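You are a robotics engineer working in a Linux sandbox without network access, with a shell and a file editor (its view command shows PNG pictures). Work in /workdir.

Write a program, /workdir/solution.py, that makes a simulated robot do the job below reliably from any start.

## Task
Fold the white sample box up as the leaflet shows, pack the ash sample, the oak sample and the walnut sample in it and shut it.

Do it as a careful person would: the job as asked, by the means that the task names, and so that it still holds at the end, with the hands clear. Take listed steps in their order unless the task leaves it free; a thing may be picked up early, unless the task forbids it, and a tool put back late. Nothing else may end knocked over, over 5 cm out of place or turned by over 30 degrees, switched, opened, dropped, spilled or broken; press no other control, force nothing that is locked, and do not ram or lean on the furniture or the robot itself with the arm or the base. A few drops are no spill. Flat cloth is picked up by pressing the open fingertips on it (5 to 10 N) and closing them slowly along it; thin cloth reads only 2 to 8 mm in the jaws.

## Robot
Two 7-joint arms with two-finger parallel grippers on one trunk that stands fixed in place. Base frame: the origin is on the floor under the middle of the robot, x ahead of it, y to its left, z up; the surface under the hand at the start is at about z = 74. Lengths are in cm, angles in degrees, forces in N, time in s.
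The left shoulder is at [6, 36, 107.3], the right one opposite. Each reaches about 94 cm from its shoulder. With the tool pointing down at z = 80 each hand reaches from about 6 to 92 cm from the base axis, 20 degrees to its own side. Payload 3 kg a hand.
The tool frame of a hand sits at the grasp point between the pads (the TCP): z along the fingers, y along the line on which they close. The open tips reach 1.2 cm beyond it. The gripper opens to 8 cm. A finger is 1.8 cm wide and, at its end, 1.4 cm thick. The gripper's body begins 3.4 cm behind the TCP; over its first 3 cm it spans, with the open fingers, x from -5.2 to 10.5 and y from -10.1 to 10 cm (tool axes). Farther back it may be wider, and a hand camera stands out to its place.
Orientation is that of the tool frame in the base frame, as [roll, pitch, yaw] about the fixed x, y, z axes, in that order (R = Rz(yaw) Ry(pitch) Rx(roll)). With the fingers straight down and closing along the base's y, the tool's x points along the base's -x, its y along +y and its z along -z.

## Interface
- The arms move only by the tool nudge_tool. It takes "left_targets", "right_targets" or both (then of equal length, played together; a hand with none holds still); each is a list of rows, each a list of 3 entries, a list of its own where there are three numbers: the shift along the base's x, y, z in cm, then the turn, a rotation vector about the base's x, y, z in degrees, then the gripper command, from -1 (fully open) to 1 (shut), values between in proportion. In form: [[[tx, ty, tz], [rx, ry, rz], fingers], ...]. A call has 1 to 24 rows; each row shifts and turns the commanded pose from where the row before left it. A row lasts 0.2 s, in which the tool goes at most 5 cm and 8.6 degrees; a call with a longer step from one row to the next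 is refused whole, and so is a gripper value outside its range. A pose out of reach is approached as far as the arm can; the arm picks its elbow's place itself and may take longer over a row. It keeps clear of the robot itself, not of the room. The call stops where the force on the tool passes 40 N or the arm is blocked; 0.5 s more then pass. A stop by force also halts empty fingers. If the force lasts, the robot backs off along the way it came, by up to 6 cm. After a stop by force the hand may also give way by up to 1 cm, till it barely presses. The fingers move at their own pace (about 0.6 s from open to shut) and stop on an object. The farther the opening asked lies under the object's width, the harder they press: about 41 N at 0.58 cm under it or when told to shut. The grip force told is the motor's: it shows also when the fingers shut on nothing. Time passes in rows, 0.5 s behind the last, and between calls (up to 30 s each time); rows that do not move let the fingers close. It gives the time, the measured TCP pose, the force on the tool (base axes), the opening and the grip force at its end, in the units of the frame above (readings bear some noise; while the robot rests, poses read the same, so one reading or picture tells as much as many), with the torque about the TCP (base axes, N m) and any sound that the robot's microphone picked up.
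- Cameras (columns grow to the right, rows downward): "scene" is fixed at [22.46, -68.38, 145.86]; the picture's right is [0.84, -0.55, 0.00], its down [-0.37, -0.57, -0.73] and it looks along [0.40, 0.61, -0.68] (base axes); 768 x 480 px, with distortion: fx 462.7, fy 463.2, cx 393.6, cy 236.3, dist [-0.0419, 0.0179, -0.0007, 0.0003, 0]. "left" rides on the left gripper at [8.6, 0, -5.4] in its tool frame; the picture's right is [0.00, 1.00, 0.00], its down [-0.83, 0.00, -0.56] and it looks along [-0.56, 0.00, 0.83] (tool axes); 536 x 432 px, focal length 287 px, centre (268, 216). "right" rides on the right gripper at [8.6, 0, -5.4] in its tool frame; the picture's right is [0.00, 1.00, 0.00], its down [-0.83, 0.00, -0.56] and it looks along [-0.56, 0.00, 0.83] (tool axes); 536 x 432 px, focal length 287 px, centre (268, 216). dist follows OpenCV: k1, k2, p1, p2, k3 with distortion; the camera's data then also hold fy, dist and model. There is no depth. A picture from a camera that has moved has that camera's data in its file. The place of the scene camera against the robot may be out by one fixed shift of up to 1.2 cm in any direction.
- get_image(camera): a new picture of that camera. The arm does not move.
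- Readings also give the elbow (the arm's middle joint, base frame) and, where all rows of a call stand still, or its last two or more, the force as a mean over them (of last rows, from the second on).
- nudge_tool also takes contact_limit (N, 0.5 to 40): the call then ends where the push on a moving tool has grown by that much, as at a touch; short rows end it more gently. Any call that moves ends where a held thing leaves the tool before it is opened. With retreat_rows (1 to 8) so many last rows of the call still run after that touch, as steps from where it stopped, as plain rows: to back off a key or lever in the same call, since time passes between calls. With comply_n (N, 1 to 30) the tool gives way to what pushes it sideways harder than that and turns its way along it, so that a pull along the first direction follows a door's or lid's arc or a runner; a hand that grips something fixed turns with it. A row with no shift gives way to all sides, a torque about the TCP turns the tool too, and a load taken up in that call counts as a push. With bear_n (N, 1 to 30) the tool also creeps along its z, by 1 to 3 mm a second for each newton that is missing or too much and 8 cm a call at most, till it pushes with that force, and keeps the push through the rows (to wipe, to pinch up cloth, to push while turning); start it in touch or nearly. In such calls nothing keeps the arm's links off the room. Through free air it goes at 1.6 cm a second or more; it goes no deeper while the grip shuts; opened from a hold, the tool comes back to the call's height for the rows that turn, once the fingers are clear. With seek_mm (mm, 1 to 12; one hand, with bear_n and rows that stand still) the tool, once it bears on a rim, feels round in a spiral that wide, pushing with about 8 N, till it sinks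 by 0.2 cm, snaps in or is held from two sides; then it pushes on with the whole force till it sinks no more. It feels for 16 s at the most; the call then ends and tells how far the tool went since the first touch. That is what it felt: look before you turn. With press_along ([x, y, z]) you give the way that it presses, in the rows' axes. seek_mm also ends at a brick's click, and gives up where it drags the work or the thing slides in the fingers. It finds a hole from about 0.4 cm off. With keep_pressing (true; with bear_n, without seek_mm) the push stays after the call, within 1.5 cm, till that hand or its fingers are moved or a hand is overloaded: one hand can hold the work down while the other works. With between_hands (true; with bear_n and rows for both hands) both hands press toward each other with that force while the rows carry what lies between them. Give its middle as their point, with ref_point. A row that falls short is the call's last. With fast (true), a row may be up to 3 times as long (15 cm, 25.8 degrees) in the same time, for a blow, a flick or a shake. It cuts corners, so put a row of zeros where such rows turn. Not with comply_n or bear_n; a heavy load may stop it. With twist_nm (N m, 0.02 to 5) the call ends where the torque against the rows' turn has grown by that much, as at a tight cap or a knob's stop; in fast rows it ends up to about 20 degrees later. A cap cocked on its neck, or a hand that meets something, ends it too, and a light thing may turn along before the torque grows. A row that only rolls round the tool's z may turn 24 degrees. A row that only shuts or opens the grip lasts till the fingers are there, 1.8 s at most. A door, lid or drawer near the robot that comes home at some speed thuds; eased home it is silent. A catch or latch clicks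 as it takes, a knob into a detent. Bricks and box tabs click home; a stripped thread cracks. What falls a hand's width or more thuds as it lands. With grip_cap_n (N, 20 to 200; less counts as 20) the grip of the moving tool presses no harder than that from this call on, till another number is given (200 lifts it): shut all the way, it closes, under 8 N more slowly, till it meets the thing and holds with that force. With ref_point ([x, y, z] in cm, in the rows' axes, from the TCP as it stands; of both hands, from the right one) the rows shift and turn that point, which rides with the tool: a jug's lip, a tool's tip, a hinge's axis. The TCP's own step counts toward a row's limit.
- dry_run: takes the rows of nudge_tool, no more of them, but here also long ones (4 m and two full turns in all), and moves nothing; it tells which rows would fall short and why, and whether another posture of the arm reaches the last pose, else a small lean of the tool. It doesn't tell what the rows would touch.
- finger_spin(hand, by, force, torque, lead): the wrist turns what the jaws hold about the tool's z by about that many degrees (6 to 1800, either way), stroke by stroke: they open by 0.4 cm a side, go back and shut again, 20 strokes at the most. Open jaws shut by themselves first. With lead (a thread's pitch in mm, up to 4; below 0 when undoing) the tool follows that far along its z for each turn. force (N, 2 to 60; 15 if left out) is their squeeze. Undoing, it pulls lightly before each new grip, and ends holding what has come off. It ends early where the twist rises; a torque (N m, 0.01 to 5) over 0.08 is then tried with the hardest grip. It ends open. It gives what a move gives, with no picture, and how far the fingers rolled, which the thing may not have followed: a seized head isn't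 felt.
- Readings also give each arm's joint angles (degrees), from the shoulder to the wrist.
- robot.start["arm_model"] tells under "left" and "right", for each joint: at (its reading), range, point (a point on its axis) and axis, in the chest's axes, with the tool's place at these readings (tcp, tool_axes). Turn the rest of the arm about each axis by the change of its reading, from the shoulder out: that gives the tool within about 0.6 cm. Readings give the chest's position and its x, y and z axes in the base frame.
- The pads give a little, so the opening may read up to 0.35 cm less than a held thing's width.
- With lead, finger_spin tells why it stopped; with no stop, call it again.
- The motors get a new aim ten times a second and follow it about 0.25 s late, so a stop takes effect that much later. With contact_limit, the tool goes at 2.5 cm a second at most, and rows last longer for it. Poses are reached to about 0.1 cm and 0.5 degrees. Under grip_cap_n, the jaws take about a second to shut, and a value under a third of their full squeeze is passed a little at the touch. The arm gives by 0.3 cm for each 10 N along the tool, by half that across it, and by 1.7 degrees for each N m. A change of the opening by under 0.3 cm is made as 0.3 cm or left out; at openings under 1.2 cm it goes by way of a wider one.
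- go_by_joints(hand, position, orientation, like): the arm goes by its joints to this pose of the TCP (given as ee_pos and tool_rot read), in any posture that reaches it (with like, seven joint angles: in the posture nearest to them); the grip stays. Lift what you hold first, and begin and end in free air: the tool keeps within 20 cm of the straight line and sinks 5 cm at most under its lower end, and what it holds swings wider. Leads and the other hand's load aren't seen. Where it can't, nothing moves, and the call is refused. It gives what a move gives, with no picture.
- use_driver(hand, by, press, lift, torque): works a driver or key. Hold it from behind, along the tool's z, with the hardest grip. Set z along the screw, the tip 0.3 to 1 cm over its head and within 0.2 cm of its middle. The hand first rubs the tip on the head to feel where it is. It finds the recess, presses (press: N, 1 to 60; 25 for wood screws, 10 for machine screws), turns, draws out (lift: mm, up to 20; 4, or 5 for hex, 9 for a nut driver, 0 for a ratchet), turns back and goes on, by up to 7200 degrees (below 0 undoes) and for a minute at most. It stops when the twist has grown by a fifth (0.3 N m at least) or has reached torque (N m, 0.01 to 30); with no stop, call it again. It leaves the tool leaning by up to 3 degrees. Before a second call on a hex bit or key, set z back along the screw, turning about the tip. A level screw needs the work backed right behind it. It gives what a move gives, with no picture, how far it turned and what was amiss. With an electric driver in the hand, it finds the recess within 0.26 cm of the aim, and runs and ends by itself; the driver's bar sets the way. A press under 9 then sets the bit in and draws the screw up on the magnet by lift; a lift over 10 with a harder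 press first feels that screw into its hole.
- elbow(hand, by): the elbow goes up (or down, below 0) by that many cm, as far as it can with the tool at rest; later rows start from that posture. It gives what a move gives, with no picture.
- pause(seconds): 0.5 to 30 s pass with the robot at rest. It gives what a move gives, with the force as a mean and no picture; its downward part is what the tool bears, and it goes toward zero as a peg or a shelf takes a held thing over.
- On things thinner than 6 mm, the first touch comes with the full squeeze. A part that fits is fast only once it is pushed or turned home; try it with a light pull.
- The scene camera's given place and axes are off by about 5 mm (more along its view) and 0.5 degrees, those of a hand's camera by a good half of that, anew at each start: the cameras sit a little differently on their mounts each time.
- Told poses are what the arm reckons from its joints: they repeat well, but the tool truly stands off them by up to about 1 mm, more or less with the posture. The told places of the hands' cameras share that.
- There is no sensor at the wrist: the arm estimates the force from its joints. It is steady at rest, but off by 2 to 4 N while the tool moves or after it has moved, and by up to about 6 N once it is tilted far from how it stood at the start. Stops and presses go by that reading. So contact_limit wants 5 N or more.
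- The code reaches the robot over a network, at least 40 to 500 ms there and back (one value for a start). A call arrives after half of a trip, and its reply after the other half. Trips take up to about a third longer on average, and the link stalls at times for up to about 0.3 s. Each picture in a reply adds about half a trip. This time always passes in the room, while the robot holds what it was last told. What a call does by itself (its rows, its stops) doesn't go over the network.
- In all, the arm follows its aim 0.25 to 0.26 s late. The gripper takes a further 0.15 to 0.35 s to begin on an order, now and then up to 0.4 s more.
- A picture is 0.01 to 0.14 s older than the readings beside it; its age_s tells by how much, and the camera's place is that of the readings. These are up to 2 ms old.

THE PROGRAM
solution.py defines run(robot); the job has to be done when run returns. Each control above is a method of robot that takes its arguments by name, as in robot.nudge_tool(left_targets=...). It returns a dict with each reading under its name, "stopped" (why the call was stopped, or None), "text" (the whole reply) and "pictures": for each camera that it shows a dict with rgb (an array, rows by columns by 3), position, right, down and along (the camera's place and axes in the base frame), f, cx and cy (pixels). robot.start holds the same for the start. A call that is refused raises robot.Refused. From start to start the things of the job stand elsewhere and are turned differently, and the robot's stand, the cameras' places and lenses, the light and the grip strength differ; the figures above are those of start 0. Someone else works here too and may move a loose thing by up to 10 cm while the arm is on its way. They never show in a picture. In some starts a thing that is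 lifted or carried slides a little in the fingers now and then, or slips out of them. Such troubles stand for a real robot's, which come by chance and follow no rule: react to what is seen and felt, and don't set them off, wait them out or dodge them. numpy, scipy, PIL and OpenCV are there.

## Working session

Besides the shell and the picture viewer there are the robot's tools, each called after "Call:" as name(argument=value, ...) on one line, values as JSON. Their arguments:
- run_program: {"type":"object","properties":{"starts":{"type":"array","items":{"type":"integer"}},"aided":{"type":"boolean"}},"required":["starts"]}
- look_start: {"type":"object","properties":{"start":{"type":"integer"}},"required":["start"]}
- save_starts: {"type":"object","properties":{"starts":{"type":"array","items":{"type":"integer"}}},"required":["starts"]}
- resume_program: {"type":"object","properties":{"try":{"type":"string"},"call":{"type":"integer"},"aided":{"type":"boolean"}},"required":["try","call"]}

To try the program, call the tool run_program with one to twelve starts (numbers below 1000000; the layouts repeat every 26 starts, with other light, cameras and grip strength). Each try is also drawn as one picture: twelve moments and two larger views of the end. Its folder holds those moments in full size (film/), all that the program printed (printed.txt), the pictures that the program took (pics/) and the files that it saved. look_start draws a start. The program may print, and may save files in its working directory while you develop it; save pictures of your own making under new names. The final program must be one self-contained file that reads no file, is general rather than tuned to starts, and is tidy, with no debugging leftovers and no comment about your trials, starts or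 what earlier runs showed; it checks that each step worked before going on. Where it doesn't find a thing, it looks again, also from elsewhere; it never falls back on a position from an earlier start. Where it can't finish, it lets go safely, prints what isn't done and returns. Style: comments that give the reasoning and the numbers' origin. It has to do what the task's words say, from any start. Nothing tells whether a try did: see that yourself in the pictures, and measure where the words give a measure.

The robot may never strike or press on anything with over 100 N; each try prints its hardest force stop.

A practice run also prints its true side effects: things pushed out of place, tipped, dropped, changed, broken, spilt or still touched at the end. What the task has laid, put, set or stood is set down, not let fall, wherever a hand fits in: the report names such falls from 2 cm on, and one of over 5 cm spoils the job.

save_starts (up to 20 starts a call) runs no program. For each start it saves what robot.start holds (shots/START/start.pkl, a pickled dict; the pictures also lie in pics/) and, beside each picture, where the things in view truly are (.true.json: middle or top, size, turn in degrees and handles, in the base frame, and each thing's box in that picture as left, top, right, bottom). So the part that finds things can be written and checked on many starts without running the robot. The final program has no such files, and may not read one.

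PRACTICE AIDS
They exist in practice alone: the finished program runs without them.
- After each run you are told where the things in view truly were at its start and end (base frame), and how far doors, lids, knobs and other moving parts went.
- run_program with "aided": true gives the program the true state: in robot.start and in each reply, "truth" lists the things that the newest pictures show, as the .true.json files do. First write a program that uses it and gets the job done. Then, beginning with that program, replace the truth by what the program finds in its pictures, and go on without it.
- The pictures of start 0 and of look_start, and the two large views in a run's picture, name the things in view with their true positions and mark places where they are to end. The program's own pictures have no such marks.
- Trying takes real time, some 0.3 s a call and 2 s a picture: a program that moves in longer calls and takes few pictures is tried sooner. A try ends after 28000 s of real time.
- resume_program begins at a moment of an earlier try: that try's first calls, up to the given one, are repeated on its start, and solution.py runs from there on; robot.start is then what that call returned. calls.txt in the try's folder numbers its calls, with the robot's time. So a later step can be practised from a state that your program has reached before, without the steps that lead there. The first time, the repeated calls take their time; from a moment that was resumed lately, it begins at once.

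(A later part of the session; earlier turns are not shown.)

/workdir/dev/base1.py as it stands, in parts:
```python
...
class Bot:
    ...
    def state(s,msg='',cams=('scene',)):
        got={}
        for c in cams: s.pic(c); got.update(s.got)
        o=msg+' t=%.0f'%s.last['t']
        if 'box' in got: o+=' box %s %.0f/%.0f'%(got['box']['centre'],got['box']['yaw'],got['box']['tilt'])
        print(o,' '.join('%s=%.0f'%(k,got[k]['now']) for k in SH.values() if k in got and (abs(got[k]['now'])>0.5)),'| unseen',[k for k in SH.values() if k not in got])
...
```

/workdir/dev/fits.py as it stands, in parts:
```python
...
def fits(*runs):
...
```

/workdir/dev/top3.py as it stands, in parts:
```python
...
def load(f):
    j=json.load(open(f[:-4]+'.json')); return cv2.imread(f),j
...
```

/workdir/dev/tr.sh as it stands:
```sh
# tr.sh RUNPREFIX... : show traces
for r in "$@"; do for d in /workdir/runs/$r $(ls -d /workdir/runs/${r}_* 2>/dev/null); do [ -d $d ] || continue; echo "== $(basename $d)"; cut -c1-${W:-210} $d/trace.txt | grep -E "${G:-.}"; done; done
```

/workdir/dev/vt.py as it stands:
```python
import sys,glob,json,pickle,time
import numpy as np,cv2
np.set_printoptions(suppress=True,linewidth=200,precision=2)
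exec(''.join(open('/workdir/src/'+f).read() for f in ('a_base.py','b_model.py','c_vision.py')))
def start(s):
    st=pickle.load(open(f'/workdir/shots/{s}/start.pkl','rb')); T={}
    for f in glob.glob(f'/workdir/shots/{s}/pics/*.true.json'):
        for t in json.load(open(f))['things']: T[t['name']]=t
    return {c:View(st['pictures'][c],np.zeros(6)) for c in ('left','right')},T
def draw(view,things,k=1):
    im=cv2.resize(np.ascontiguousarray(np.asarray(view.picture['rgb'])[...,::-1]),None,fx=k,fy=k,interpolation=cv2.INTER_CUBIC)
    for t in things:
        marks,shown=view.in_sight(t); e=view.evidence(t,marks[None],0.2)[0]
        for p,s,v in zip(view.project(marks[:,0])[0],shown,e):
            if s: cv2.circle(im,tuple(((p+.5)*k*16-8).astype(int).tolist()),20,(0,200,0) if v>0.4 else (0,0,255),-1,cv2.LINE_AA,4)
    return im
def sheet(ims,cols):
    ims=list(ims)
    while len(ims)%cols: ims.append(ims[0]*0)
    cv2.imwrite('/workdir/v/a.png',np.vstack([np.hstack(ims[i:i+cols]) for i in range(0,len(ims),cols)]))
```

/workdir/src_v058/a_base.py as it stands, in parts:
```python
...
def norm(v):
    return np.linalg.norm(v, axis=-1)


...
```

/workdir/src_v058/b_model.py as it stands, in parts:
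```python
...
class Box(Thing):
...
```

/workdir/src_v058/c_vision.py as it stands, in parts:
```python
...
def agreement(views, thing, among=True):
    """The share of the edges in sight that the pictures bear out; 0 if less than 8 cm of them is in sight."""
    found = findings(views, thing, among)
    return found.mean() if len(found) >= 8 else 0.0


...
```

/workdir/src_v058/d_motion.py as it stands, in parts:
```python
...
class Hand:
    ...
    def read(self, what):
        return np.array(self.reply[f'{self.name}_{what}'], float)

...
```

View /workdir/runs/057_start18/film.png

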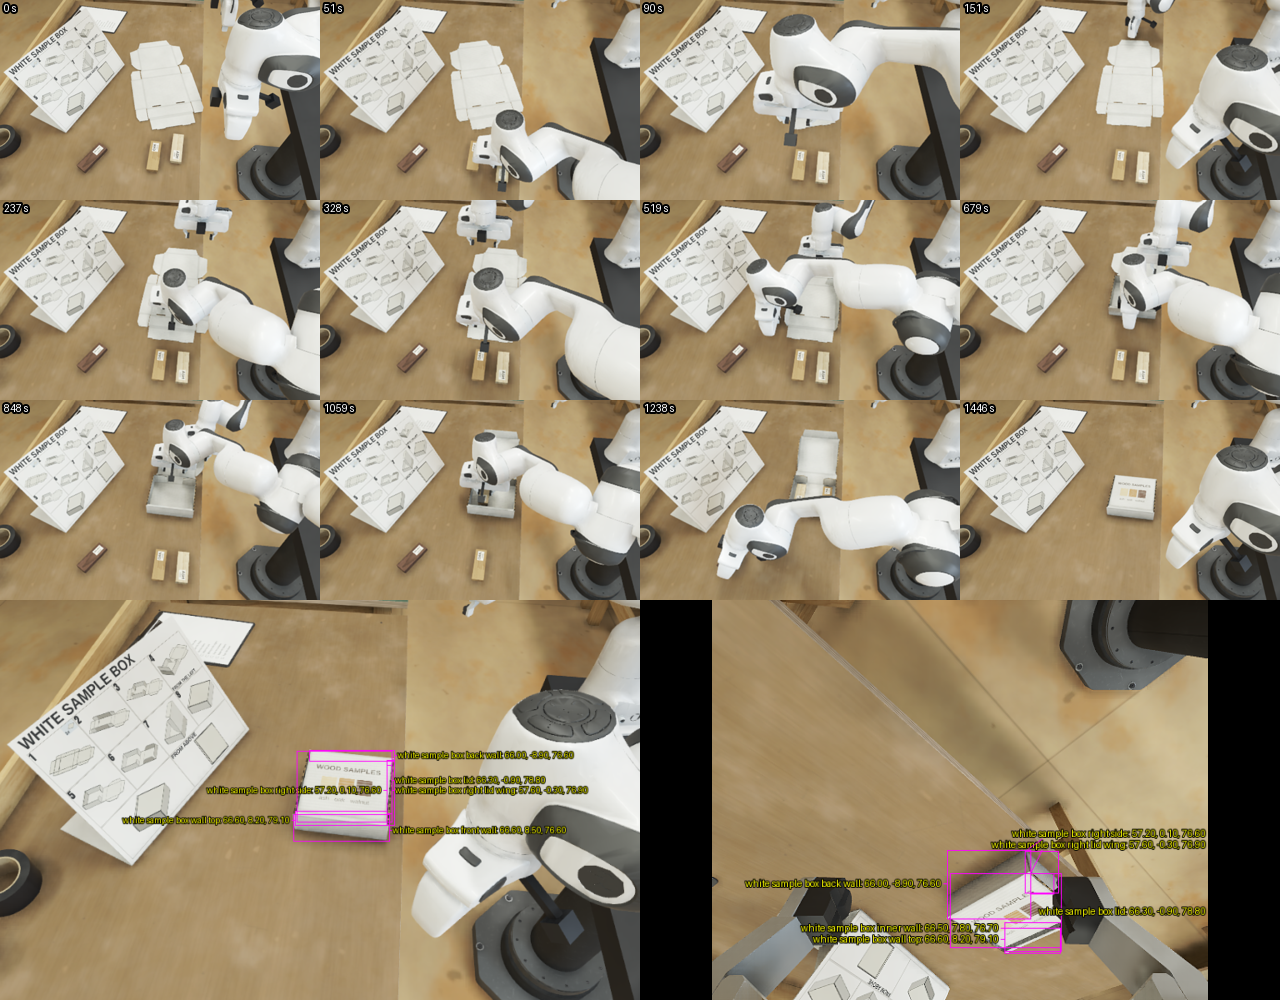

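```bash
cd /workdir && cat dev/jumps.py; for r in 053 054 055 056 057 058; do python3 dev/jumps.py $r 2>&1 | cut -c1-200 | grep -v "bring\|push_blank\|spread\|drag" | head -40; done
```

```text
"""things' true positions whenever they changed by >1.5 cm between pictures"""
import sys,glob,pickle,numpy as np
for d in sorted(d for r in sys.argv[1:] for d in glob.glob('/workdir/runs/'+r+'*')):
    print('==',d.split('/')[-1]); L=pickle.load(open(d+'/log.pkl','rb')); last={}
    for i,c in enumerate(L):
        for t in c['r'].get('truth') or [] if c['call']=='get_image' else []:
            n=t['name']
            if n=='white sample box' or n.endswith(' sample'):
                p=np.array([*t['centre'],t['yaw']])
                if n in last and np.linalg.norm(p[:2]-last[n][0][:2])>1.5:
                    acts=sorted({a for k in L[last[n][1]:i] for a in ('push_blank','bring','drag','spread','fold') if a in k['tag']})
                    print(' ',last[n][1]+1,'->',i+1,n[:9],last[n][0].round(1),'->',p.round(1),acts)
                last[n]=(p,i)
== 053_start0
  159 -> 178 white sam [ 59.1  -3.6  74.1 179. ] -> [ 57.3  -3.4  74.1 175. ] ['fold']
== 053_start1
  389 -> 411 oak sampl [56.1 23.1 74.8  0. ] -> [56.2 21.2 74.8  0. ] ['fold']
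== 053_start2
== 053_start3
  412 -> 431 white sam [ 60.9  -5.   74.2 179. ] -> [ 60.9  -3.2  74.1 179. ] ['fold']
== 054_start2
== 054_start4
  146 -> 159 white sam [ 55.1  -4.2  74.1 178. ] -> [  57.7   -3.2   74.1 -173. ] ['fold']
== 054_start5
  226 -> 239 white sam [ 53.8  -3.2  74.1 180. ] -> [  55.4   -2.7   74.1 -174. ] ['fold']
== 054_start6
== 055_start10
== 055_start7
== 055_start8
== 055_start9
== 056_start11
== 056_start12
== 056_start13
== 056_start14
== 056_start15
== 057_start16
== 057_start17
== 057_start18
== 057_start19
== 057_start20
== 058_start21
== 058_start22
== 058_start23
== 058_start24
== 058_start25
```

```bash
cd /workdir && cat dev/calls.py; W=220 sh dev/tr.sh 055_start7 056_start14 | awk '/## clear_table/,/## place_blank/'
```

```text
"""calls.py RUN a b [regex on tag]"""
import pickle,numpy as np,sys,glob,re
np.set_printoptions(suppress=True,linewidth=200,precision=2)
d=sorted(glob.glob('/workdir/runs/'+sys.argv[1]+'*'))[0]; L=pickle.load(open(d+'/log.pkl','rb')); base=pickle.load(open(d+'/state.pkl','rb'))['base']
for i,l in enumerate(L,1+base):
    r=l['r']; t=l['tag'].split('>')[-1]
    if int(sys.argv[2])<=i<=int(sys.argv[3]) and 'right_ee_pos' in r and re.search(sys.argv[4] if len(sys.argv)>4 else '.',t):
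        h='left' if 'left_targets' in l['kw'] or l['kw'].get('hand')=='left' else 'right'; o='right' if h=='left' else 'left'
        print(i,'%.0f'%r['t'],t,l['kw'].get('bear_n',''),h[0],np.array(r[h+'_ee_pos']),np.array(r[h+'_wrist_force']).round(0),'w%.2f'%r[h+'_gripper_width'],o[0],np.array(r[o+'_wrist_force']).round(0),r[o+'_wrist_torque'][2],'STOP' if r['stopped'] else '',*([np.array(r[h+'_joint angles']).round()] if 'q' in sys.argv else []))
[15 17s] ## clear_table
[20 27s] samples [ 61.5   9.1 109.6] fit 1.00 a err [-0.3  0.1  0.6]; [ 70.5   9.4 107.1] fit 1.00 o err [-0.4  0.1  0.1]; [ 81.7   1.2 124.5] fit 1.00 w err [-0.4  0.1 -0.5] cpu 1.0
[23 31s] samples [ 61.8   9.1 109.5] fit 1.00 a err [-0.   0.1  0.5] cpu 0.1
[36 51s] samples [59.5 29.2 90.4] fit 1.00 a err [-0.4 -0.   0.4]; [ 70.5   9.4 107.1] fit 1.00 o err [-0.4  0.1  0.1]; [ 81.6   1.3 124.4] fit 1.00 w err [-0.5  0.2 -0.6] cpu 0.9
[39 56s] samples [ 70.8   9.3 107. ] fit 1.00 o err [-0.1  0.  -0. ] cpu 0.1
[44 65s]   ! clear_table>move_one>bring>carry:1052 stopped in row 9 (left hand): the held thing left the tool; the commanded pose is now the measured one
[49 72s] samples [59.5 29.1 90.3] fit 1.00 a err [-0.4 -0.1  0.3]; [67.3 28.1 89.3] fit 1.00 o err [-0.4 -0.   0.3]; [ 81.6   1.3 124.5] fit 1.00 w err [-0.5  0.2 -0.5] cpu 1.0
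[52 78s] samples [67.8 28.1 89.6] fit 1.00 o err [0.1 0.  0.6] cpu 0.2
[65 98s] samples [59.5 29.1 90.2] fit 1.00 a err [-0.4 -0.1  0.2]; [67.3 29.2 89.9] fit 1.00 o err [-0.3 -0.  -0.1]; [ 81.6   1.3 124.4] fit 1.00 w err [-0.5  0.2 -0.6] cpu 1.1
[75 120s] samples [59.5 29.1 90.3] fit 1.00 a err [-0.4 -0.1  0.3]; [67.3 29.2 89.9] fit 1.00 o err [-0.3 -0.  -0.1]; [ 74.2   3.3 124.5] fit 1.00 w err [-0.4  0.1 -0.5] cpu 0.9
[78 125s] samples [ 74.5   3.3 305.7] fit 1.00 w err [-0.1  0.1  0.7] cpu 0.1
[91 145s] samples [59.5 29.1 90.4] fit 1.00 a err [-0.4 -0.1  0.4]; [67.2 29.1 89.8] fit 1.00 o err [-0.4 -0.1 -0.2]; [75.2 28.9 89. ] fit 1.00 w err [-0.4 -0.1  0. ] cpu 1.1
[93 150s] ## place_blank
[15 19s] ## clear_table
[20 29s] samples [62.9 10.9 91.1] fit 1.00 a err [0.2 0.2 0.1]; [47.9  3.6 76.3] fit 0.98 o err [0.2 0.3 0.3] cpu 1.3
[23 34s] samples [63. 11. 91.] fit 1.00 a err [0.3 0.3 0. ]; [78.3  4.  92.3] fit 1.00 w err [0.4 0.2 0.3] cpu 1.3
[26 40s] samples [48.   3.4 76.1] fit 1.00 o err [0.3 0.1 0.1] cpu 0.2
[38 62s] samples [62.8 11.  91.1] fit 1.00 a err [0.1 0.3 0.1]; [50.5 25.6 90.1] fit 0.97 o err [0.1 0.3 0.1] cpu 1.1
[41 67s] samples [62.9 11.  91. ] fit 1.00 a err [ 0.2  0.3 -0. ]; [78.2  4.  92.2] fit 1.00 w err [0.3 0.2 0.2] cpu 1.1
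[44 73s] samples [63.  10.8 90.8] fit 1.00 a err [ 0.3  0.1 -0.2] cpu 0.1
[49 83s]   ! clear_table>move_one>bring>carry:1052 stopped in row 7 (left hand): the held thing left the tool; the commanded pose is now the measured one
[54 91s] samples [50.5 25.5 90.2] fit 1.00 o err [0.1 0.2 0.2]; [59.6 24.8 90.5] fit 1.00 a err [ 0.2  0.3 -0.5] cpu 1.1
[57 96s] samples [78.1  4.1 92.3] fit 1.00 w err [0.2 0.3 0.3] cpu 1.1
[67 120s] samples [59.6 24.8 90.7] fit 1.00 a err [ 0.2  0.3 -0.3]; [74.5  4.9 92.1] fit 1.00 w err [ 0.3  0.2 -0.9]; [50.6 25.5 90.2] fit 0.95 o err [0.2 0.2 0.2] cpu 1.0
[70 126s] samples [74.5  4.8 93.2] fit 1.00 w err [0.3 0.1 0.2] cpu 0.1
[75 137s]   ! clear_table>move_one>bring>carry:1052 stopped in row 9 (left hand): the held thing left the tool; the commanded pose is now the measured one
[80 146s] samples [59.6 24.8 90.6] fit 1.00 a err [ 0.2  0.3 -0.4]; [50.6 25.5 90.2] fit 0.97 o err [0.2 0.2 0.2]; [68.7 24.7 90. ] fit 0.93 w err [0.2 0.3 0. ] cpu 1.0
[82 151s] ## place_blank
```

```bash
cd /workdir && cat > dev/brings.py <<'EOF'
"""each bring: moves with width and z"""
import sys,glob,pickle,numpy as np
np.set_printoptions(suppress=True,linewidth=220,precision=2)
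for d in sorted(d for r in sys.argv[1:] for d in glob.glob('/workdir/runs/'+r+'*')):
    L=pickle.load(open(d+'/log.pkl','rb')); out=[]
    for i,c in enumerate(L):
        t=c['tag']
        if 'set_down' in t and c['kw'].get('contact_limit'):
            r=c['r']; out.append('%s%.2f%s'%('P' if 'pack' in t else 'c',r['left_ee_pos'][2]-74-1.7-(0.3 if 'pack' in t else 0),'!' if r['stopped'] else ''))
        if 'carry' in t and c['r']['stopped']: out.append('SLIP')
    print(d.split('/')[-1],' '.join(out))
EOF
python3 dev/brings.py 053 054 055 056 057 058; python3 dev/calls.py 056_start14 45 52;  python3 dev/calls.py 056_start14 71 78; python3 - <<'EOF'
import pickle
L=pickle.load(open('/workdir/runs/056_start14/log.pkl','rb'))
print(L[48]['r']['text'][-900:]); print(len(L[48]['kw']['left_targets']),L[48]['kw']['left_targets'][0])
EOF
```

```text
053_start0 c0.95 c-0.01! c1.01 c0.02 c1.04 c0.00 P0.93 P-0.04 P0.93 P-0.03 P1.07 P0.05!
053_start1 c1.05 c0.02! c1.02 c0.04 P0.99 P-0.05 P0.97 P0.04 P1.03 P0.02!
053_start2 c0.99 c0.02! c0.98 c0.02!
053_start3 c0.97 c0.03! c1.08 c0.10! c1.00 c0.03! c1.02 c-0.02! P1.06 P0.08! P1.04 P0.60! P0.70 P0.33! P0.95 P0.04 P1.04 P-0.01
054_start2 c1.00 c0.00! c1.01 c0.02 P1.07 P0.03 P0.96 P0.00 P1.02 P0.00
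054_start4 P1.01 P-0.05 P1.07 P0.05 P1.04 P0.03
054_start5 c1.07 c0.03! c0.94 c-0.05 c1.05 c0.11! c1.01 c0.03 P1.00 P0.08! P0.95 P-0.04! P0.99 P-0.03
054_start6 c0.93 c-0.05! c0.93 c-0.02! c1.06 c0.06! P1.01 P0.00! P0.93 P-0.08 P0.98 P0.01
055_start10 c0.97 c0.01! c1.03 c0.07! P1.01 P0.02! P0.92 P-0.10 P0.94 P-0.06!
055_start7 c1.04 c0.02! SLIP c0.98 c0.02 c0.99 c0.00! P1.10 P0.06 P1.03 P0.02 P1.00 P0.03!
055_start8 c0.94 c-0.02! c0.99 c-0.03! c1.08 c0.06 P1.05 P0.06! P0.96 P-0.03 P1.04 P0.00!
055_start9 c1.05 c0.05! c1.03 c0.11! c1.05 c0.03! c1.02 c0.06! P0.96 P-0.09! P0.96 P0.01! P0.99 P0.00
056_start11 c0.94 c0.00! c1.09 c0.02! P1.03 P0.06! P0.93 P0.01 P1.02 P0.02
056_start12 c0.97 c0.03! c0.93 c-0.06! c1.02 c-0.02! P0.95 P-0.04 P1.04 P0.04! P1.01 P0.02
056_start13 c1.05 c-0.01! c1.03 c0.04! c0.99 c0.00! P0.93 P-0.02 P0.99 P0.00! P1.03 P-0.02!
056_start14 c0.95 c-0.03! SLIP SLIP P0.93 P0.00 P1.03 P0.02! P1.00 P-0.02
056_start15 c1.03 c-0.01 P0.96 P-0.06! P0.98 P-0.03 P1.08 P0.09
057_start16 c0.97 c-0.03! c1.08 c0.04! c0.97 c0.03 P0.90 P-0.02 P0.90 P-0.05! P0.98 P0.03
057_start17 c0.88 c-0.03 c1.01 c-0.01! c1.06 c0.01 P0.94 P-0.01 P1.03 P0.00! P1.06 P0.00!
057_start18 c0.91 c-0.02! c1.02 c0.03 P1.00 P0.00 P0.96 P-0.06 P1.02 P0.01
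057_start19 c0.96 c0.01! c1.03 c0.03! c0.98 c0.02 P1.02 P0.03 P1.06 P0.11! P0.98 P-0.06!
057_start20 c0.98 c-0.02! c1.03 c0.03! c1.02 c0.01 P0.98 P0.01 P0.98 P-0.01! P1.01 P0.01
058_start21 c0.96 c-0.01! c0.94 c-0.05! c0.98 c-0.04 P0.97 P-0.04! P0.97 P0.01! P1.02 P0.03
058_start22 c0.99 c0.02! c1.06 c0.05! c1.00 c0.05 P1.08 P0.07 P0.97 P-0.03! P0.93 P-0.02!
058_start23 c0.98 c-0.02! c0.98 c0.01! c1.08 c0.06! P1.03 P0.04! P0.98 P0.04! P0.99 P-0.01
058_start24 c0.97 c-0.10 c0.91 c-0.04! c1.00 c0.06! P1.03 P0.03! P1.04 P-0.01 P0.93 P-0.02!
058_start25 c0.96 c0.02! c0.93 c-0.01! c1.02 c0.06! P0.93 P-0.07! P0.98 P-0.02! P1.03 P0.04
45 74 pick:1038  l [63.03 10.76 81.74] [ 0. -0.  1.] w5.60 r [ 1.  0. -1.] 0.1 
46 78 pick:1039  l [62.96 10.83 75.67] [1. 1. 3.] w5.60 r [ 2.  0. -1.] 0.11 
47 80 pick:1040  l [63.   10.83 75.65] [1. 1. 3.] w3.93 r [ 2.  0. -1.] 0.1 
48 81 carry:1052  l [62.97 10.86 78.51] [ 1.  0. -0.] w3.93 r [ 2.  0. -1.] 0.09 
49 83 carry:1052  l [59.3  25.5  78.55] [-0.  1.  2.] w2.94 r [ 2. -1.  0.] 0.09 STOP
50 84 rise:744  l [59.29 25.5  84.99] [0. 1. 0.] w0.00 r [ 2. -0.  0.] 0.06 
51 86 rise:744  l [ 59.34  25.52 103.01] [2. 1. 1.] w0.00 r [ 2. -0.  1.] 0.05 
52 90 swing:755  l [ 51.82  26.   104.98] [1. 2. 1.] w0.00 r [2. 0. 0.] 0.01 
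71 128 pick:1038  l [74.58  4.83 81.77] [-0. -0.  1.] w5.60 r [ 1. -1.  1.] 0.03 
72 131 pick:1039  l [74.55  4.82 75.72] [ 1. -0.  0.] w5.60 r [ 1. -1.  1.] 0.02 
73 133 pick:1040  l [74.57  4.85 75.74] [1. 0. 0.] w3.93 r [ 1. -1.  1.] 0.02 
74 134 carry:1052  l [74.52  4.82 78.55] [-1.  0.  0.] w3.93 r [ 1. -1.  1.] 0.02 
75 137 carry:1052  l [68.33 25.44 78.58] [1. 0. 1.] w0.00 r [ 1. -1.  1.] 0.02 STOP
76 138 rise:744  l [68.3  25.43 85.  ] [-0. -1.  2.] w0.00 r [ 1. -2.  2.] 0.05 
77 140 rise:744  l [ 68.35  25.48 102.96] [ 0. -2.  0.] w0.00 r [ 1. -2.  1.] -0.03 
78 145 swing:755  l [ 51.82  25.97 105.01] [ 1. -2. -0.] w0.00 r [ 1. -2.  1.] 0.11 
t: 83.2
left_ee_pos: [59.3, 25.5, 78.55]
left_tool_rot: [-180.0, 0.3, 89.8]
left_wrist_force: [-0.5, 0.6, 2.0]
left_wrist_torque: [-0.17, -0.15, -0.05]
left_gripper_width: 2.94
left_grasp_force: 0.0
left_joint angles: [-42.8, 46.2, 51.2, 122.8, -58.8, 40.7, -41.0]
left_elbow: [29.72, 49.21, 125.38]
right_ee_pos: [47.97, -34.0, 102.02]
right_tool_rot: [-179.8, 0.0, -134.9]
right_wrist_force: [1.5, -0.9, 0.1]
right_wrist_torque: [0.14, 0.2, 0.09]
right_gripper_width: 8.0
right_grasp_force: 0.1
right_joint angles: [-104.9, 48.5, 113.7, 142.8, -47.1, 69.7, -6.1]
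right_elbow: [7.8, -58.73, 130.72]
left joints allow a turn about the tool's z of: [170.0, -240.0]
chest position: [0.01, -0.01, 107.3]
chest axes: [[1.0, 0.0, 0.0], [0.0, 1.0, 0.0], [0.0, 0.0, 1.0]]
stopped in row 7 (left hand): the held thing left the tool; the commanded pose is now the measured one
7 [[-0.5311651906793529, 2.099423707125675, 0.0], [0.0, 0.0, -0.11201267924853257], 1.0]
```

```bash
cd /workdir && cat > dev/movers.py <<'EOF'
"""fits whose result is far from what was expected; samples that moved without having been gripped"""
import sys,glob,pickle,numpy as np
np.set_printoptions(suppress=True,linewidth=220,precision=1)
for d in sorted(d for r in sys.argv[1:] for d in glob.glob('/workdir/runs/'+r+'*')):
    n=d.split('/')[-1]; S=pickle.load(open(d+'/state.pkl','rb')); L=pickle.load(open(d+'/log.pkl','rb'))
    for f in S['fits']:
        e=f['after'][:3]-f['before'][:3]
        if np.linalg.norm(e[:2])>(3 if 'place_blank' in f['tag'] else 1.2) or abs(e[2])>(9 if 'place_blank' in f['tag'] else 3): print(n,f['call'],f['tag'][:40],f['panels'],e)
    last={}
    for i,c in enumerate(L):
        for t in c['r'].get('truth') or [] if c['call']=='get_image' else []:
            if t['name'].endswith(' sample'):
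                p=np.array([*t['centre'],t['yaw']]); k=t['name']
                if k in last and np.linalg.norm(p[:2]-last[k][0][:2])>0.8:
                    near=[a for a in L[last[k][1]:i] if 'left_ee_pos' in a['r'] and ('pick' in a['tag'] or 'drag' in a['tag'] or 'spread' in a['tag']) and np.linalg.norm(np.array(a['r']['left_ee_pos'])-last[k][0][:3])<(5 if 'pick' in a['tag'] else 7)]
                    if not near: print(n,last[k][1]+1,'->',i+1,k,last[k][0],p)
                last[k]=(p,i)
EOF
python3 dev/movers.py 053 054 055 056 057 058; python3 dev/jumps.py 044_start1 | head
```

```text
053_start0 180 fold_sides>fold>look:940 ('far side',) [-1.9  0.2 -4. ]
053_start1 341 fold_front>fold>look>look:940 ('front wall', 'inner wall') [0.  3.2 0.2]
053_start1 382 fold_front>fold>look>look:940 ('front wall', 'inner wall') [ 0.  -1.8 -0.1]
053_start1 63 -> 81 walnut sample [67.6 25.5 74.8 90. ] [65.5 25.9 74.8 68. ]
053_start1 389 -> 411 oak sample [56.1 23.1 74.8  0. ] [56.2 21.2 74.8  0. ]
053_start3 433 fold_lid_rims>fold>look:940 ('flap',) [-0.   1.8  0.4]
054_start4 161 fold_sides>fold>look:957 ('near side',) [2.7 1.1 9.3]
054_start5 241 fold_sides>fold>look:957 ('near side',) [1.6 0.5 6. ]
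055_start10 74 place_blank>overlook:968 () [ 5.7 -1.   6.6]
055_start9 111 place_blank>overlook:968 () [-1.2 -1.   9.2]
056_start14 590 -> 624 ash sample [ 62.8  -5.   75.1 -90. ] [ 62.8  -3.9  75.1 -89. ]
056_start14 590 -> 624 oak sample [50.8 -4.7 75.1 90. ] [50.8 -3.7 75.1 90. ]
056_start14 590 -> 624 walnut sample [ 56.7  -4.8  75.1 -90. ] [ 56.7  -3.8  75.1 -90. ]
057_start17 604 -> 638 ash sample [66.8 -3.7 75.1 90. ] [66.8 -2.9 75.1 90. ]
057_start17 604 -> 638 oak sample [ 55.   -3.8  75.1 -90. ] [ 55.   -2.9  75.1 -90. ]
057_start17 604 -> 638 walnut sample [60.9 -3.6 75.1 90. ] [60.9 -2.7 75.1 90. ]
057_start19 105 place_blank>overlook:968 () [2.9 8.6 7.9]
058_start21 586 -> 620 ash sample [67.8 -3.6 75.1 89. ] [67.9 -2.8 75.1 89. ]
058_start21 586 -> 620 oak sample [ 55.9  -3.2  75.1 -91. ] [ 56.   -2.4  75.1 -91. ]
058_start25 604 -> 638 ash sample [61.6 -6.1 75.1 88. ] [61.7 -5.3 75.1 88. ]
058_start25 604 -> 638 oak sample [ 49.8  -5.4  75.1 -92. ] [ 49.9  -4.6  75.1 -92. ]
058_start25 604 -> 638 walnut sample [ 55.7  -5.8  75.1 -92. ] [ 55.8  -5.   75.1 -92. ]
== 044_start1
  26 -> 35 oak sampl [ 53.5  22.4  74.8 -17. ] -> [ 48.3  14.6  74.8 -22. ] ['bring']
  41 -> 54 oak sampl [ 48.3  14.6  74.8 -22. ] -> [56.1 23.  74.8  0. ] ['bring']
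  60 -> 73 walnut sa [83.2 24.  74.8 80. ] -> [67.5 25.5 74.8 90. ] ['bring']
  80 -> 98 white sam [ 66.2  -1.2  74.1 133. ] -> [ 58.4  -7.8  74.2 158. ] ['push_blank']
  80 -> 98 walnut sa [67.5 25.5 74.8 90. ] -> [65.3 25.9 74.8 67. ] ['push_blank']
  99 -> 116 white sam [ 58.4  -7.8  74.2 158. ] -> [ 52.3  -6.9  74.2 173. ] ['push_blank']
  117 -> 128 white sam [ 52.3  -6.9  74.2 173. ] -> [ 53.9  -7.   74.2 173. ] ['push_blank']
  129 -> 140 white sam [ 53.9  -7.   74.2 173. ] -> [ 56.5  -7.   74.2 177. ] ['push_blank']
  141 -> 152 white sam [ 56.5  -7.   74.2 177. ] -> [ 56.4  -4.1  74.2 179. ] ['push_blank']
```

```bash
cd /workdir && for a in "055_start10 66 73" "056_start12 116 123" "058_start24 145 152" "057_start19 96 102" "058_start21 403 416" "057_start20 417 424"; do echo "== $a"; set -- $a; grep -h "edge" runs/$1/trace.txt | cut -c1-120; python3 dev/calls.py $a | cut -c1-150; done
```

```text
== 055_start10 66 73
[16 18s] box [ 52.4  -2.1 -16.2] [ 52.4  -2.3 -16. ] edge 38.7 obstacles 7271 [ 73.7 -65. ] [99.3  6.6]
66 104 go:768  r [32.93 -6.8  84.99] [-0. -0.  1.] w1.26 l [ 1. -0.  1.] -0.2 
67 108 go:770  r [32.92 -6.81 76.23] [-2. -0.  2.] w1.26 l [ 0. -1.  1.] -0.24 
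68 110 feel_down:729  r [32.86 -6.81 74.78] [-3. -1.  1.] w1.26 l [ 0. -1.  1.] -0.19 
69 111 push_blank:1176  r [32.9  -6.79 75.33] [-4.  1.  2.] w1.26 l [ 0. -1.  1.] -0.18 
70 116 push_blank:1177  r [ 40.74 -10.4   75.28] [-2. -0.  2.] w1.26 l [1. 0. 1.] -0.13 STOP
71 116 push_blank:1179  r [ 40.11 -10.28  75.56] [-1. -0.  4.] w1.26 l [ 1. -0.  2.] -0.1 
72 119 rise:744  r [ 40.1  -10.24 105.98] [-1.  0.  2.] w1.26 l [ 0.  0. -0.] -0.11 
73 121 go:768  r [ 41.56  -8.87 105.97] [-3. -1.  1.] w1.26 l [ 0.  0. -1.] -0.09 
== 056_start12 116 123
[15 19s] box [70.9 -8.9  7.5] [70.9 -8.8  8. ] edge 54.3 obstacles 0
116 214 swing:755  r [ 82.05 -23.38  87.01] [-1.  0. -1.] w1.31 l [-0.  2.  1.] -0.05 
117 216 go:768  r [ 82.03 -19.36  85.06] [-1.  1. -0.] w1.31 l [-0.  2.  1.] -0.07 
118 220 go:770  r [ 81.99 -19.38  76.17] [ 1.  1. -0.] w1.31 l [-0.  2.  1.] -0.08 
119 222 feel_down:729  r [ 82.   -19.35  75.24] [-0.  1. -0.] w1.31 l [-0.  2.  1.] -0.08 STOP
120 222 push_blank:1176  r [ 81.99 -19.35  75.34] [-1.  1. -1.] w1.31 l [-0.  2.  1.] -0.07 
121 224 push_blank:1177  r [ 79.33 -20.27  75.35] [-0.  1. -1.] w1.31 l [-0.  1.  1.] -0.08 
122 225 push_blank:1179  r [ 79.98 -20.16  75.57] [-1.  0. -2.] w1.31 l [-0.  1.  1.] -0.08 
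123 228 rise:744  r [ 80.01 -20.23 106.03] [ 0.  2. -0.] w1.31 l [-1.  0.  2.] -0.07 
== 058_start24 145 152
[15 21s] box [ 60.7 -24.1 -27.5] [ 61.1 -23.8 -27.4] edge 44.0 obstacles 5253 [ 82.2 -65. ] [99.  -1.4]
145 288 swing:755  r [ 53.37 -48.9   87.05] [-2.  0. -0.] w1.30 l [ 0. -0.  1.] 0.0 
146 289 go:768  r [ 53.47 -44.96  84.94] [-0.  2. -1.] w1.30 l [-1.  1.  2.] 0.03 
147 293 go:770  r [ 53.49 -44.95  76.08] [ 1.  1. -2.] w1.30 l [0. 0. 2.] 0.04 
148 295 feel_down:729  r [ 53.52 -44.89  75.22] [ 3.  2. -1.] w1.30 l [-1. -0.  2.] 0.05 STOP
149 296 push_blank:1176  r [ 53.5  -44.9   75.34] [ 2.  2. -1.] w1.30 l [-1. -0.  2.] 0.05 
150 299 push_blank:1177  r [ 53.54 -40.09  75.29] [ 1.  1. -2.] w1.30 l [0. 0. 1.] 0.04 
151 300 push_blank:1179  r [ 53.61 -40.78  75.56] [ 1.  0. -2.] w1.30 l [0. 0. 3.] 0.1 
152 302 rise:744  r [ 53.52 -40.78 105.9 ] [ 1. -0. -1.] w1.30 l [-1. -0.  0.] 0.01 
== 057_start19 96 102
[14 16s] box [ 67.9 -22.7 -28.9] [ 67.7 -22.8 -28.9] edge 48.4 obstacles 1043 [ 90.2 -29. ] [99.   6.2]
96 149 go:768  r [ 53.06 -57.42  84.91] [ 1.  0. -2.] w1.32 l [-1. -1. -1.] 0.04 
97 153 go:770  r [ 53.11 -57.37  76.18] [2. 0. 1.] w1.32 l [-1. -0. -1.] 0.16 
98 155 feel_down:729  r [ 53.08 -57.38  75.24] [1. 2. 1.] w1.32 l [-0. -0. -1.] 0.1 STOP
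99 156 push_blank:1176  r [ 53.09 -57.38  75.24] [1. 2. 1.] w1.32 l [-0. -0. -1.] 0.1 
100 162 push_blank:1177  r [ 61.69 -49.96  75.26] [ 2.  1. -0.] w1.32 l [1. 0. 0.] 0.07 STOP
101 162 push_blank:1179  r [ 61.31 -50.55  75.59] [ 1.  2. -0.] w1.32 l [ 0.  0. -0.] 0.06 
102 165 rise:744  r [ 61.38 -50.55 106.03] [ 1.  1. -1.] w1.32 l [-0.  0.  0.] 0.09 
== 058_start21 403 416
[15 17s] box [ 66.1 -15.7 -11.5] [ 65.9 -15.5 -11.3] edge 49.3 obstacles 0
403 774 swing:755  r [ 60.27 -42.92  86.98] [-1.  0. -0.] w7.99 l [ 3. -0. 28.] 0.08 
404 776 go:768  r [ 60.34 -38.98  85.01] [-1.  0. -1.] w1.33 l [ 3.  0. 29.] 0.07 
405 781 go:770  r [ 60.33 -38.96  76.11] [-1.  0.  0.] w1.33 l [ 2.  0. 29.] 0.04 
406 782 feel_down:729  r [ 60.36 -39.    75.26] [-2. -0.  2.] w1.29 l [-2.  1.  5.] -0.11 STOP
407 783 touch_down:818  r [ 60.36 -39.    75.26] [-1.  0.  0.] w1.33 l [-2.  0.  4.] -0.07 
408 785 prise:824  r [ 60.4  -38.46  75.28] [0. 1. 0.] w1.33 l [-2. -0.  3.] -0.06 STOP
409 786 prise:825 15 r [ 60.44 -37.95  75.27] [-0.  2. -1.] w1.33 l [-2.  1.  2.] -0.07 STOP
410 788 rise:744  r [ 60.43 -37.91  94.18] [-1. -0.  0.] w1.33 l [-2. -0.  1.] -0.1 
411 789 swing:755  r [ 67.62 -34.56  96.15] [-1.  0. -1.] w1.33 l [-1.  1.  1.] -0.16 
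412 791 go:768  r [ 67.62 -30.63  94.23] [-2.  1. -0.] w7.96 l [-2.  1.  1.] -0.13 
414 792 views:954  r [ 53.65 -30.14  94.17] [-1.  1. -0.] w7.96 l [0. 1. 2.] -0.09 
416 794 wait:732  r [ 53.6  -30.13  94.16] [-1.  1. -0.] w7.96 l [0. 1. 2.] -0.08 
== 057_start20 417 424
[16 18s] box [ 65.8 -14.4 -27.6] [ 65.9 -14.5 -28. ] edge 48.6 obstacles 647 [ 93.6 -34.2] [98.8  0.2]
417 794 go:770  r [ 60.01 -40.57  76.03] [-1. -1.  2.] w1.33 l [-1.  3. 30.] 0.2 
418 796 feel_down:729  r [ 60.01 -40.55  75.24] [ 0. -2.  5.] w1.30 l [-1.  2. 30.] 0.16 STOP
419 796 touch_down:818  r [ 59.99 -40.55  75.24] [-1. -2.  6.] w1.33 l [-1.  2. 30.] 0.19 
420 797 prise:824  r [ 60.   -40.47  75.23] [-1.  0.  4.] w1.33 l [-1.  2. 30.] 0.17 STOP
421 798 prise:825 15 r [ 60.06 -40.36  75.25] [-1. -1.  3.] w1.30 l [-1.  1.  5.] -0.01 STOP
422 800 rise:744  r [ 60.02 -40.4   94.16] [-1. -2.  0.] w1.33 l [0. 0. 3.] -0.18 
423 801 swing:755  r [ 67.08 -36.03  96.15] [-1. -2.  1.] w1.33 l [ 0. -2.  3.] -0.14 
424 803 go:768  r [ 66.94 -32.16  94.24] [ 0. -0.  2.] w7.99 l [0. 0. 4.] -0.15 
```

```bash
cd /workdir && cat dev/fits.py; W=200 sh dev/tr.sh 056_start14 058_start25 | awk '/## fold_lid_rims/,/## pack/'
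```

```text
"""exec-able: fits(run) -> recorded fits with their pictures"""
exec(open('/workdir/dev/vt.py').read())
def pic(d,call):
    f=glob.glob(f'{d}/pics/{call:03d}_*.png')[0]; j=json.load(open(f[:-4]+'.json')); j={k:np.array(v) if isinstance(v,list) else v for k,v in j.items()}
    j['rgb']=cv2.imread(f)[...,::-1]; j['hand']=f.split('_')[-1][:-4]; return j
def fits(*runs):
    o=[]
    for d in sorted(d for run in runs for d in glob.glob('/workdir/runs/'+run+'*')):
        S=pickle.load(open(d+'/state.pkl','rb'))
        files=sorted((f for f in glob.glob(d+'/pics/*.json') if 'true' not in f),key=lambda f:int(f.split('/')[-1].split('_')[0])); pos=np.array([json.load(open(f))['position'] for f in files])
        last={}
        for f in S['fits']:
            f['views']=[]
            for j,q in enumerate(f.get('pics') or [f['pic']]):
                c=np.flatnonzero(norm(pos-q['position'])<0.02); n=[int(files[i].split('/')[-1].split('_')[0]) for i in c]; n=min(n,key=lambda k:abs(k-f['call']))
                p=pic(d,n); p.update(q); f['views'].append(View(p,(f['mounts'][j] if 'mounts' in f else f['mount']).copy()))
            f['run']=d.split('/')[-1]
            last.update({k:t['now'] for k,t in f['truth'].items() if k in PANELS})
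            if f['true_box'] is not None: f['true']=Box(*f['true_box']); f['true'].state[3:]=f['after'][3:]; f['true'].expect(last)
            o.append(f)
    return o
[348 740s] ## fold_lid_rims
[354 749s] fit ok ag 1.00 [55.9 -4.   0.6] err [0.03 0.13 0.04]  cpu 0.4
[364 767s] fit ok ag 0.89 [56.  -4.   0.6] err [0.1  0.18 0.24] FWG=-4/0(1.00)  cpu 0.6
[398 843s] fit ok ag 0.90 [56.3 -4.2 -0.6] err [ 0.08  0.18 -0.01] FWG=89/88(0.97)  cpu 0.7
[408 860s] fit ok ag 0.82 [56.3 -4.2 -0.4] err [0.06 0.16 0.28] NWG=2/0(1.00)  cpu 4.6
[424 908s] fit FAIL ag 0.27 [56.3 -4.2 -0.4] err [-0.14  0.26 -0.5 ] NWG=2/94(0.07)  cpu 5.5
[429 918s] fit ok ag 0.81 [56.4 -4.4  0.1] err [-0.02  0.14  0.06] NWG=93/94(0.89)  cpu 5.6
[456 987s] fit ok ag 0.84 [56.6 -4.4 -0.2] err [0.21 0.1  0.08] FL=60/60(0.95)  cpu 0.8
[456 987s] ## raise_back
[467 1006s] fit ok ag 0.88 [56.7 -4.4  0.3] err [ 0.06 -0.08  0.6 ] BW=0/-0(1.00) LID=-1(1.00)  cpu 1.9
[482 1055s] fit ok ag 0.84 [56.7 -4.2  0.2] err [0.09 0.15 0.22] BW=36/36(1.00) LID=0(0.70)  cpu 2.6
[482 1055s] ## pack
[362 712s] ## fold_lid_rims
[368 720s] fit ok ag 1.00 [54.9 -4.7 -1.1] err [ 0.03  0.16 -0.15]  cpu 0.4
[378 738s] fit ok ag 0.88 [55.  -4.8 -1.1] err [ 0.12  0.1  -0.15] FWG=-2/0(1.00)  cpu 0.6
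[412 808s] fit ok ag 0.91 [55.4 -5.1 -3.1] err [ 0.13  0.16 -0.2 ] FWG=89/88(1.00)  cpu 0.7
[422 823s] fit ok ag 0.83 [55.4 -5.2 -3. ] err [ 0.14  0.14 -0.1 ] NWG=0/0(1.00)  cpu 0.6
[438 864s] fit FAIL ag 0.28 [55.4 -5.2 -3. ] err [ 0.04  0.24 -0.58] NWG=0/93(0.10)  cpu 5.6
[443 874s] fit ok ag 0.68 [55.5 -5.3 -2.5] err [ 0.12  0.12 -0.09] NWG=94/93(0.61)  cpu 5.7
[470 938s] fit ok ag 0.80 [55.6 -5.4 -2.6] err [ 0.14 -0.11 -0.03] FL=61/60(1.00)  cpu 6.5
[470 938s] ## raise_back
[481 961s] fit ok ag 0.91 [55.7 -5.2 -2.1] err [ 0.13 -0.06  0.02] BW=1/-0(1.00) LID=-1(1.00)  cpu 2.0
[496 1009s] fit ok ag 0.88 [55.7 -5.1 -2.3] err [ 0.13  0.08 -0.07] BW=40/36(0.94) LID=-5(0.00)  cpu 4.1
[496 1009s] ## pack
```

```bash
cd /workdir && cat dev/vt.py | head -40; cat > /tmp/a.py <<'EOF'
exec(open('/workdir/dev/fits.py').read())
ims=[]
for run,calls in (('056_start14',(424,429)),('058_start25',(438,443))):
    for f in fits(run):
        if f['call'] in calls:
            for v in f['views']: ims.append(draw(v,[f['true']],1))
            print(f['call'],agreement(f['views'],f['true']),[agreement([v],f['true']) for v in f['views']],agreement(f['views'],f['true'],Box.OWNER=='near wing'))
sheet(ims,4) if 'cols' in sheet.__code__.co_varnames else sheet(ims)
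EOF
python3 /tmp/a.py
```

```text
import sys,glob,json,pickle,time
import numpy as np,cv2
np.set_printoptions(suppress=True,linewidth=200,precision=2)
exec(''.join(open('/workdir/src/'+f).read() for f in ('a_base.py','b_model.py','c_vision.py')))
def start(s):
    st=pickle.load(open(f'/workdir/shots/{s}/start.pkl','rb')); T={}
    for f in glob.glob(f'/workdir/shots/{s}/pics/*.true.json'):
        for t in json.load(open(f))['things']: T[t['name']]=t
    return {c:View(st['pictures'][c],np.zeros(6)) for c in ('left','right')},T
def draw(view,things,k=1):
    im=cv2.resize(np.ascontiguousarray(np.asarray(view.picture['rgb'])[...,::-1]),None,fx=k,fy=k,interpolation=cv2.INTER_CUBIC)
    for t in things:
        marks,shown=view.in_sight(t); e=view.evidence(t,marks[None],0.2)[0]
        for p,s,v in zip(view.project(marks[:,0])[0],shown,e):
            if s: cv2.circle(im,tuple(((p+.5)*k*16-8).astype(int).tolist()),20,(0,200,0) if v>0.4 else (0,0,255),-1,cv2.LINE_AA,4)
    return im
def sheet(ims,cols):
    ims=list(ims)
    while len(ims)%cols: ims.append(ims[0]*0)
    cv2.imwrite('/workdir/v/a.png',np.vstack([np.hstack(ims[i:i+cols]) for i in range(0,len(ims),cols)]))
424 0.7721518987341772 [np.float64(0.6705882352941176), np.float64(0.8904109589041096)] 0.696969696969697
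429 0.7752808988764045 [np.float64(0.8589743589743589), np.float64(0.71)] 0.6739130434782609
438 0.8082191780821918 [np.float64(0.8611111111111112), np.float64(0.7567567567567568)] 0.6857142857142857
443 0.7126436781609196 [np.float64(0.7866666666666666), np.float64(0.6565656565656566)] 0.5434782608695652
```

View /workdir/v/a.png

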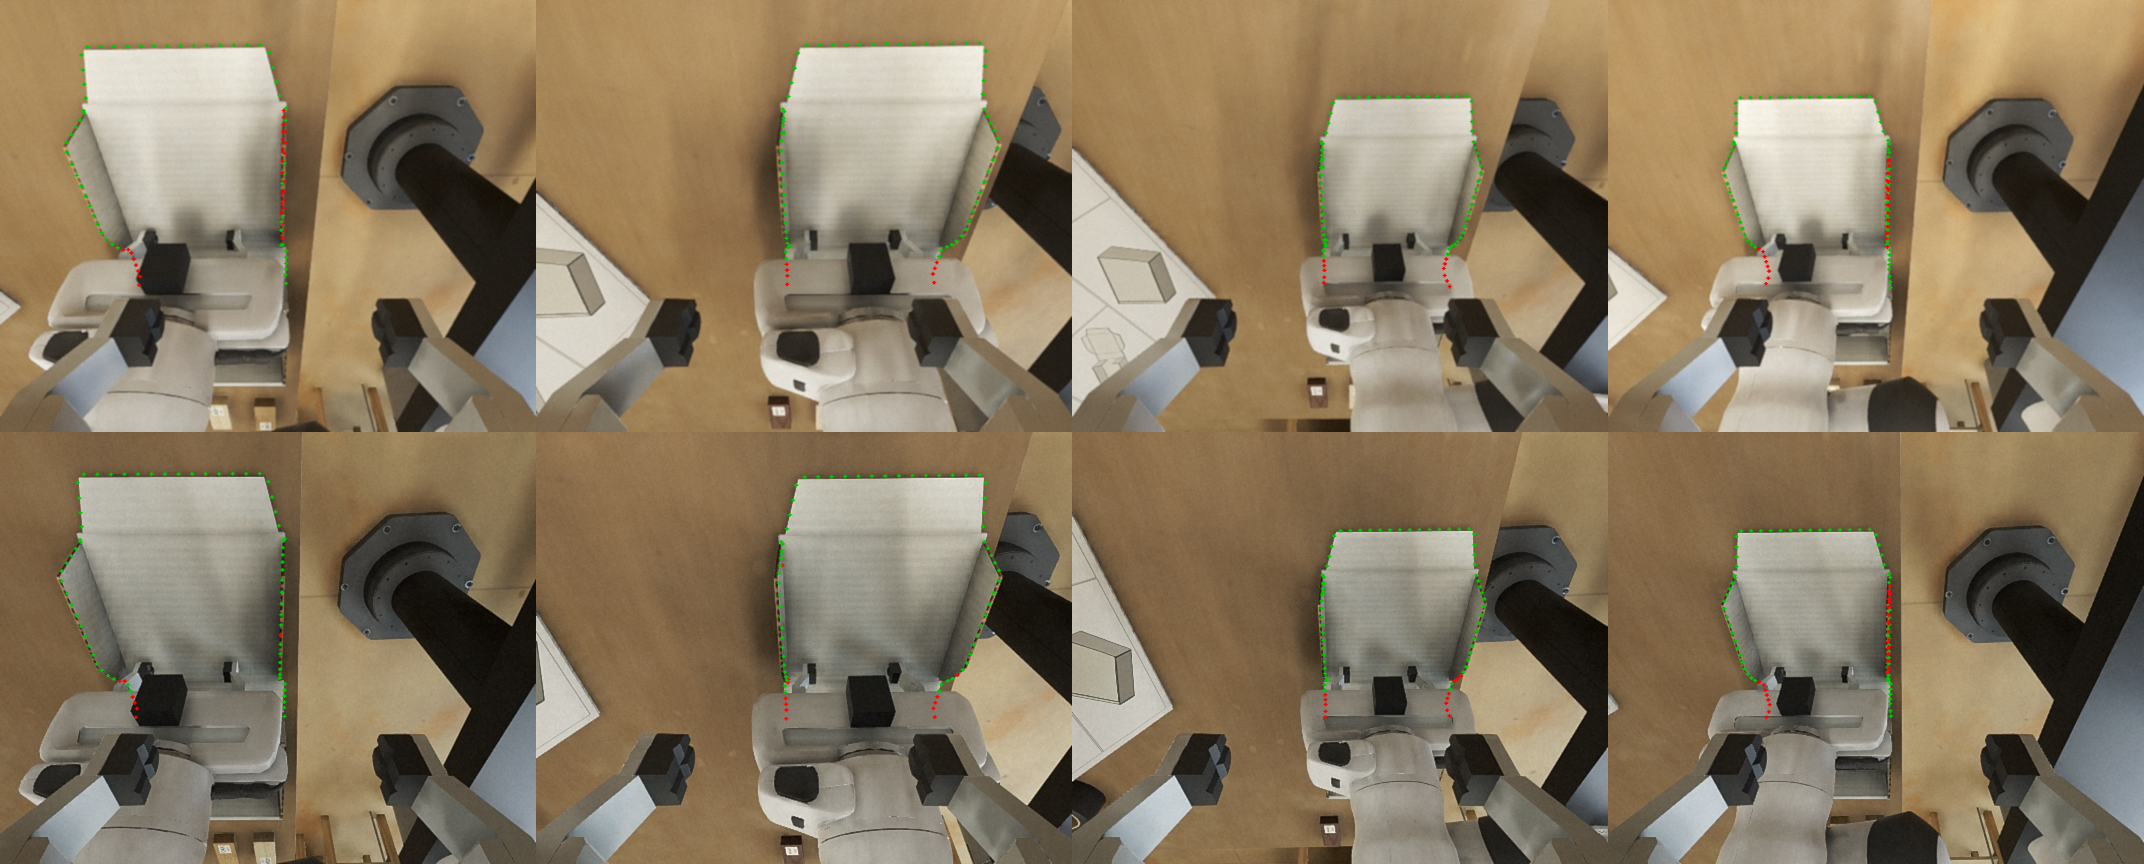

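```bash
cd /workdir && cat dev/rf.py; cat dev/ed.py; nproc; time python3 dev/rf.py 053 054 055 056 057 058 2>&1 | cut -c1-170 | tail -70
```

```text
exec(open('/workdir/dev/fits.py').read())
SH={'far side': 'FS', 'near side': 'NS', 'far back ear': 'FBE', 'near back ear': 'NBE', 'far front ear': 'FFE','near front ear': 'NFE', 'front wall': 'FW', 'wall top': 'WT', 'inner wall': 'IW', 'back wall': 'BW','lid': 'LID', 'far wing': 'FWG', 'near wing': 'NWG', 'flap': 'FL','floor':'F'}
# refit with the prior's wrongly drifted angles repaired; prints only doubtful fits unless 'all'
F=fits(*sys.argv[1].split(',')); ALL='all' in sys.argv; pat=sys.argv[2] if len(sys.argv)>2 and sys.argv[2]!='all' else '.'
import re
n=0; E=[]; T=0; A=[]
for i,f in enumerate(F):
    if len(f['views'])<2 or 'true' not in f or not re.search(pat,f['tag']): continue
    t=f['true']; v=f['views']; P=[p for p in f['panels'] if p!='wall top']; t0=time.time()
    k=Box(*f['before'])
    for p in PANELS:
        if p not in P and abs(k[p]-t[p])>9: k[p]=t[p]
    if norm(k.state[:2]-t.state[:2])>2 and 'front' in f['tag']: k.state[:3]=t.state[:3]+0.2
    b=find_box(v,k,P); n+=1; T+=time.time()-t0
    if b is None: print(i,f['run'],f['call'],'FAIL',[SH[p] for p in P],'true ag %.2f'%agreement(v,t)); continue
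    e=b.state[:3]-t.state[:3]; bad=[p for p in PANELS if abs(b[p]-t[p])>5]; E.append(e); A.append(agreement(v,b))
    if ALL or bad or norm(e[:2])>0.4 or abs(e[2])>0.8 or A[-1]<0.83:
        print(i,f['run'],f['call'],'%.2f'%A[-1],e.round(2),*['%s=%.0f/%.0f(%.1f)'%(SH[p],b[p],t[p],agreement(v,b,b.OWNER==p)) for p in P],*['~%s=%.0f/%.0f'%(SH[p],b[p],t[p]) for p in bad if p not in P],'%.1fs'%(time.time()-t0))
print(n,'fits, rms',np.sqrt(np.mean(np.square(E),0)),'mean ag %.2f'%np.mean(A),'%.1fs each'%(T/n))
import re
def sub(f,a,b,n=1):
    p='/workdir/src/'+f; s=open(p).read(); assert s.count(a)>=1,('missing',a[:60]); assert n==0 or s.count(a)==n,('count',s.count(a),a[:60]); open(p,'w').write(s.replace(a,b))
def fn(f,name,new):
    """replace a def (function or method) by name"""
    p='/workdir/src/'+f; s=open(p).read()
    m=list(re.finditer(r'^( {0,4})(@\w+\n *)?def '+name+r'\(',s,re.M)); assert len(m)==1,(name,len(m)); m=m[0]
    ind=len(m.group(1)); e=re.compile(r'\n\n+(?= {0,%d}\S)'%ind).search(s,m.end())
    end=e.start() if e else len(s.rstrip('\n'))
    if not new.strip(): s=s[:m.start()]+s[e.end():]
    else: s=s[:m.start()]+new.strip('\n')+s[end:]
    open(p,'w').write(s)
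2
numpy/_core/fromnumeric.py:3860: RuntimeWarning: Mean of empty slice.
  return _methods._mean(a, axis=axis, dtype=dtype,
numpy/_core/_methods.py:144: RuntimeWarning: invalid value encountered in s
  ret = ret.dtype.type(ret / rcount)
Traceback (most recent call last):
  File "/workdir/dev/rf.py", line 19, in <module>
    print(n,'fits, rms',np.sqrt(np.mean(np.square(E),0)),'mean ag %.2f'%np.mean(A),'%.1fs each'%(T/n))
                                                                                                 ~^~
ZeroDivisionError: division by zero
real	0m3.806s
user	0m2.823s
sys	0m0.699s
```

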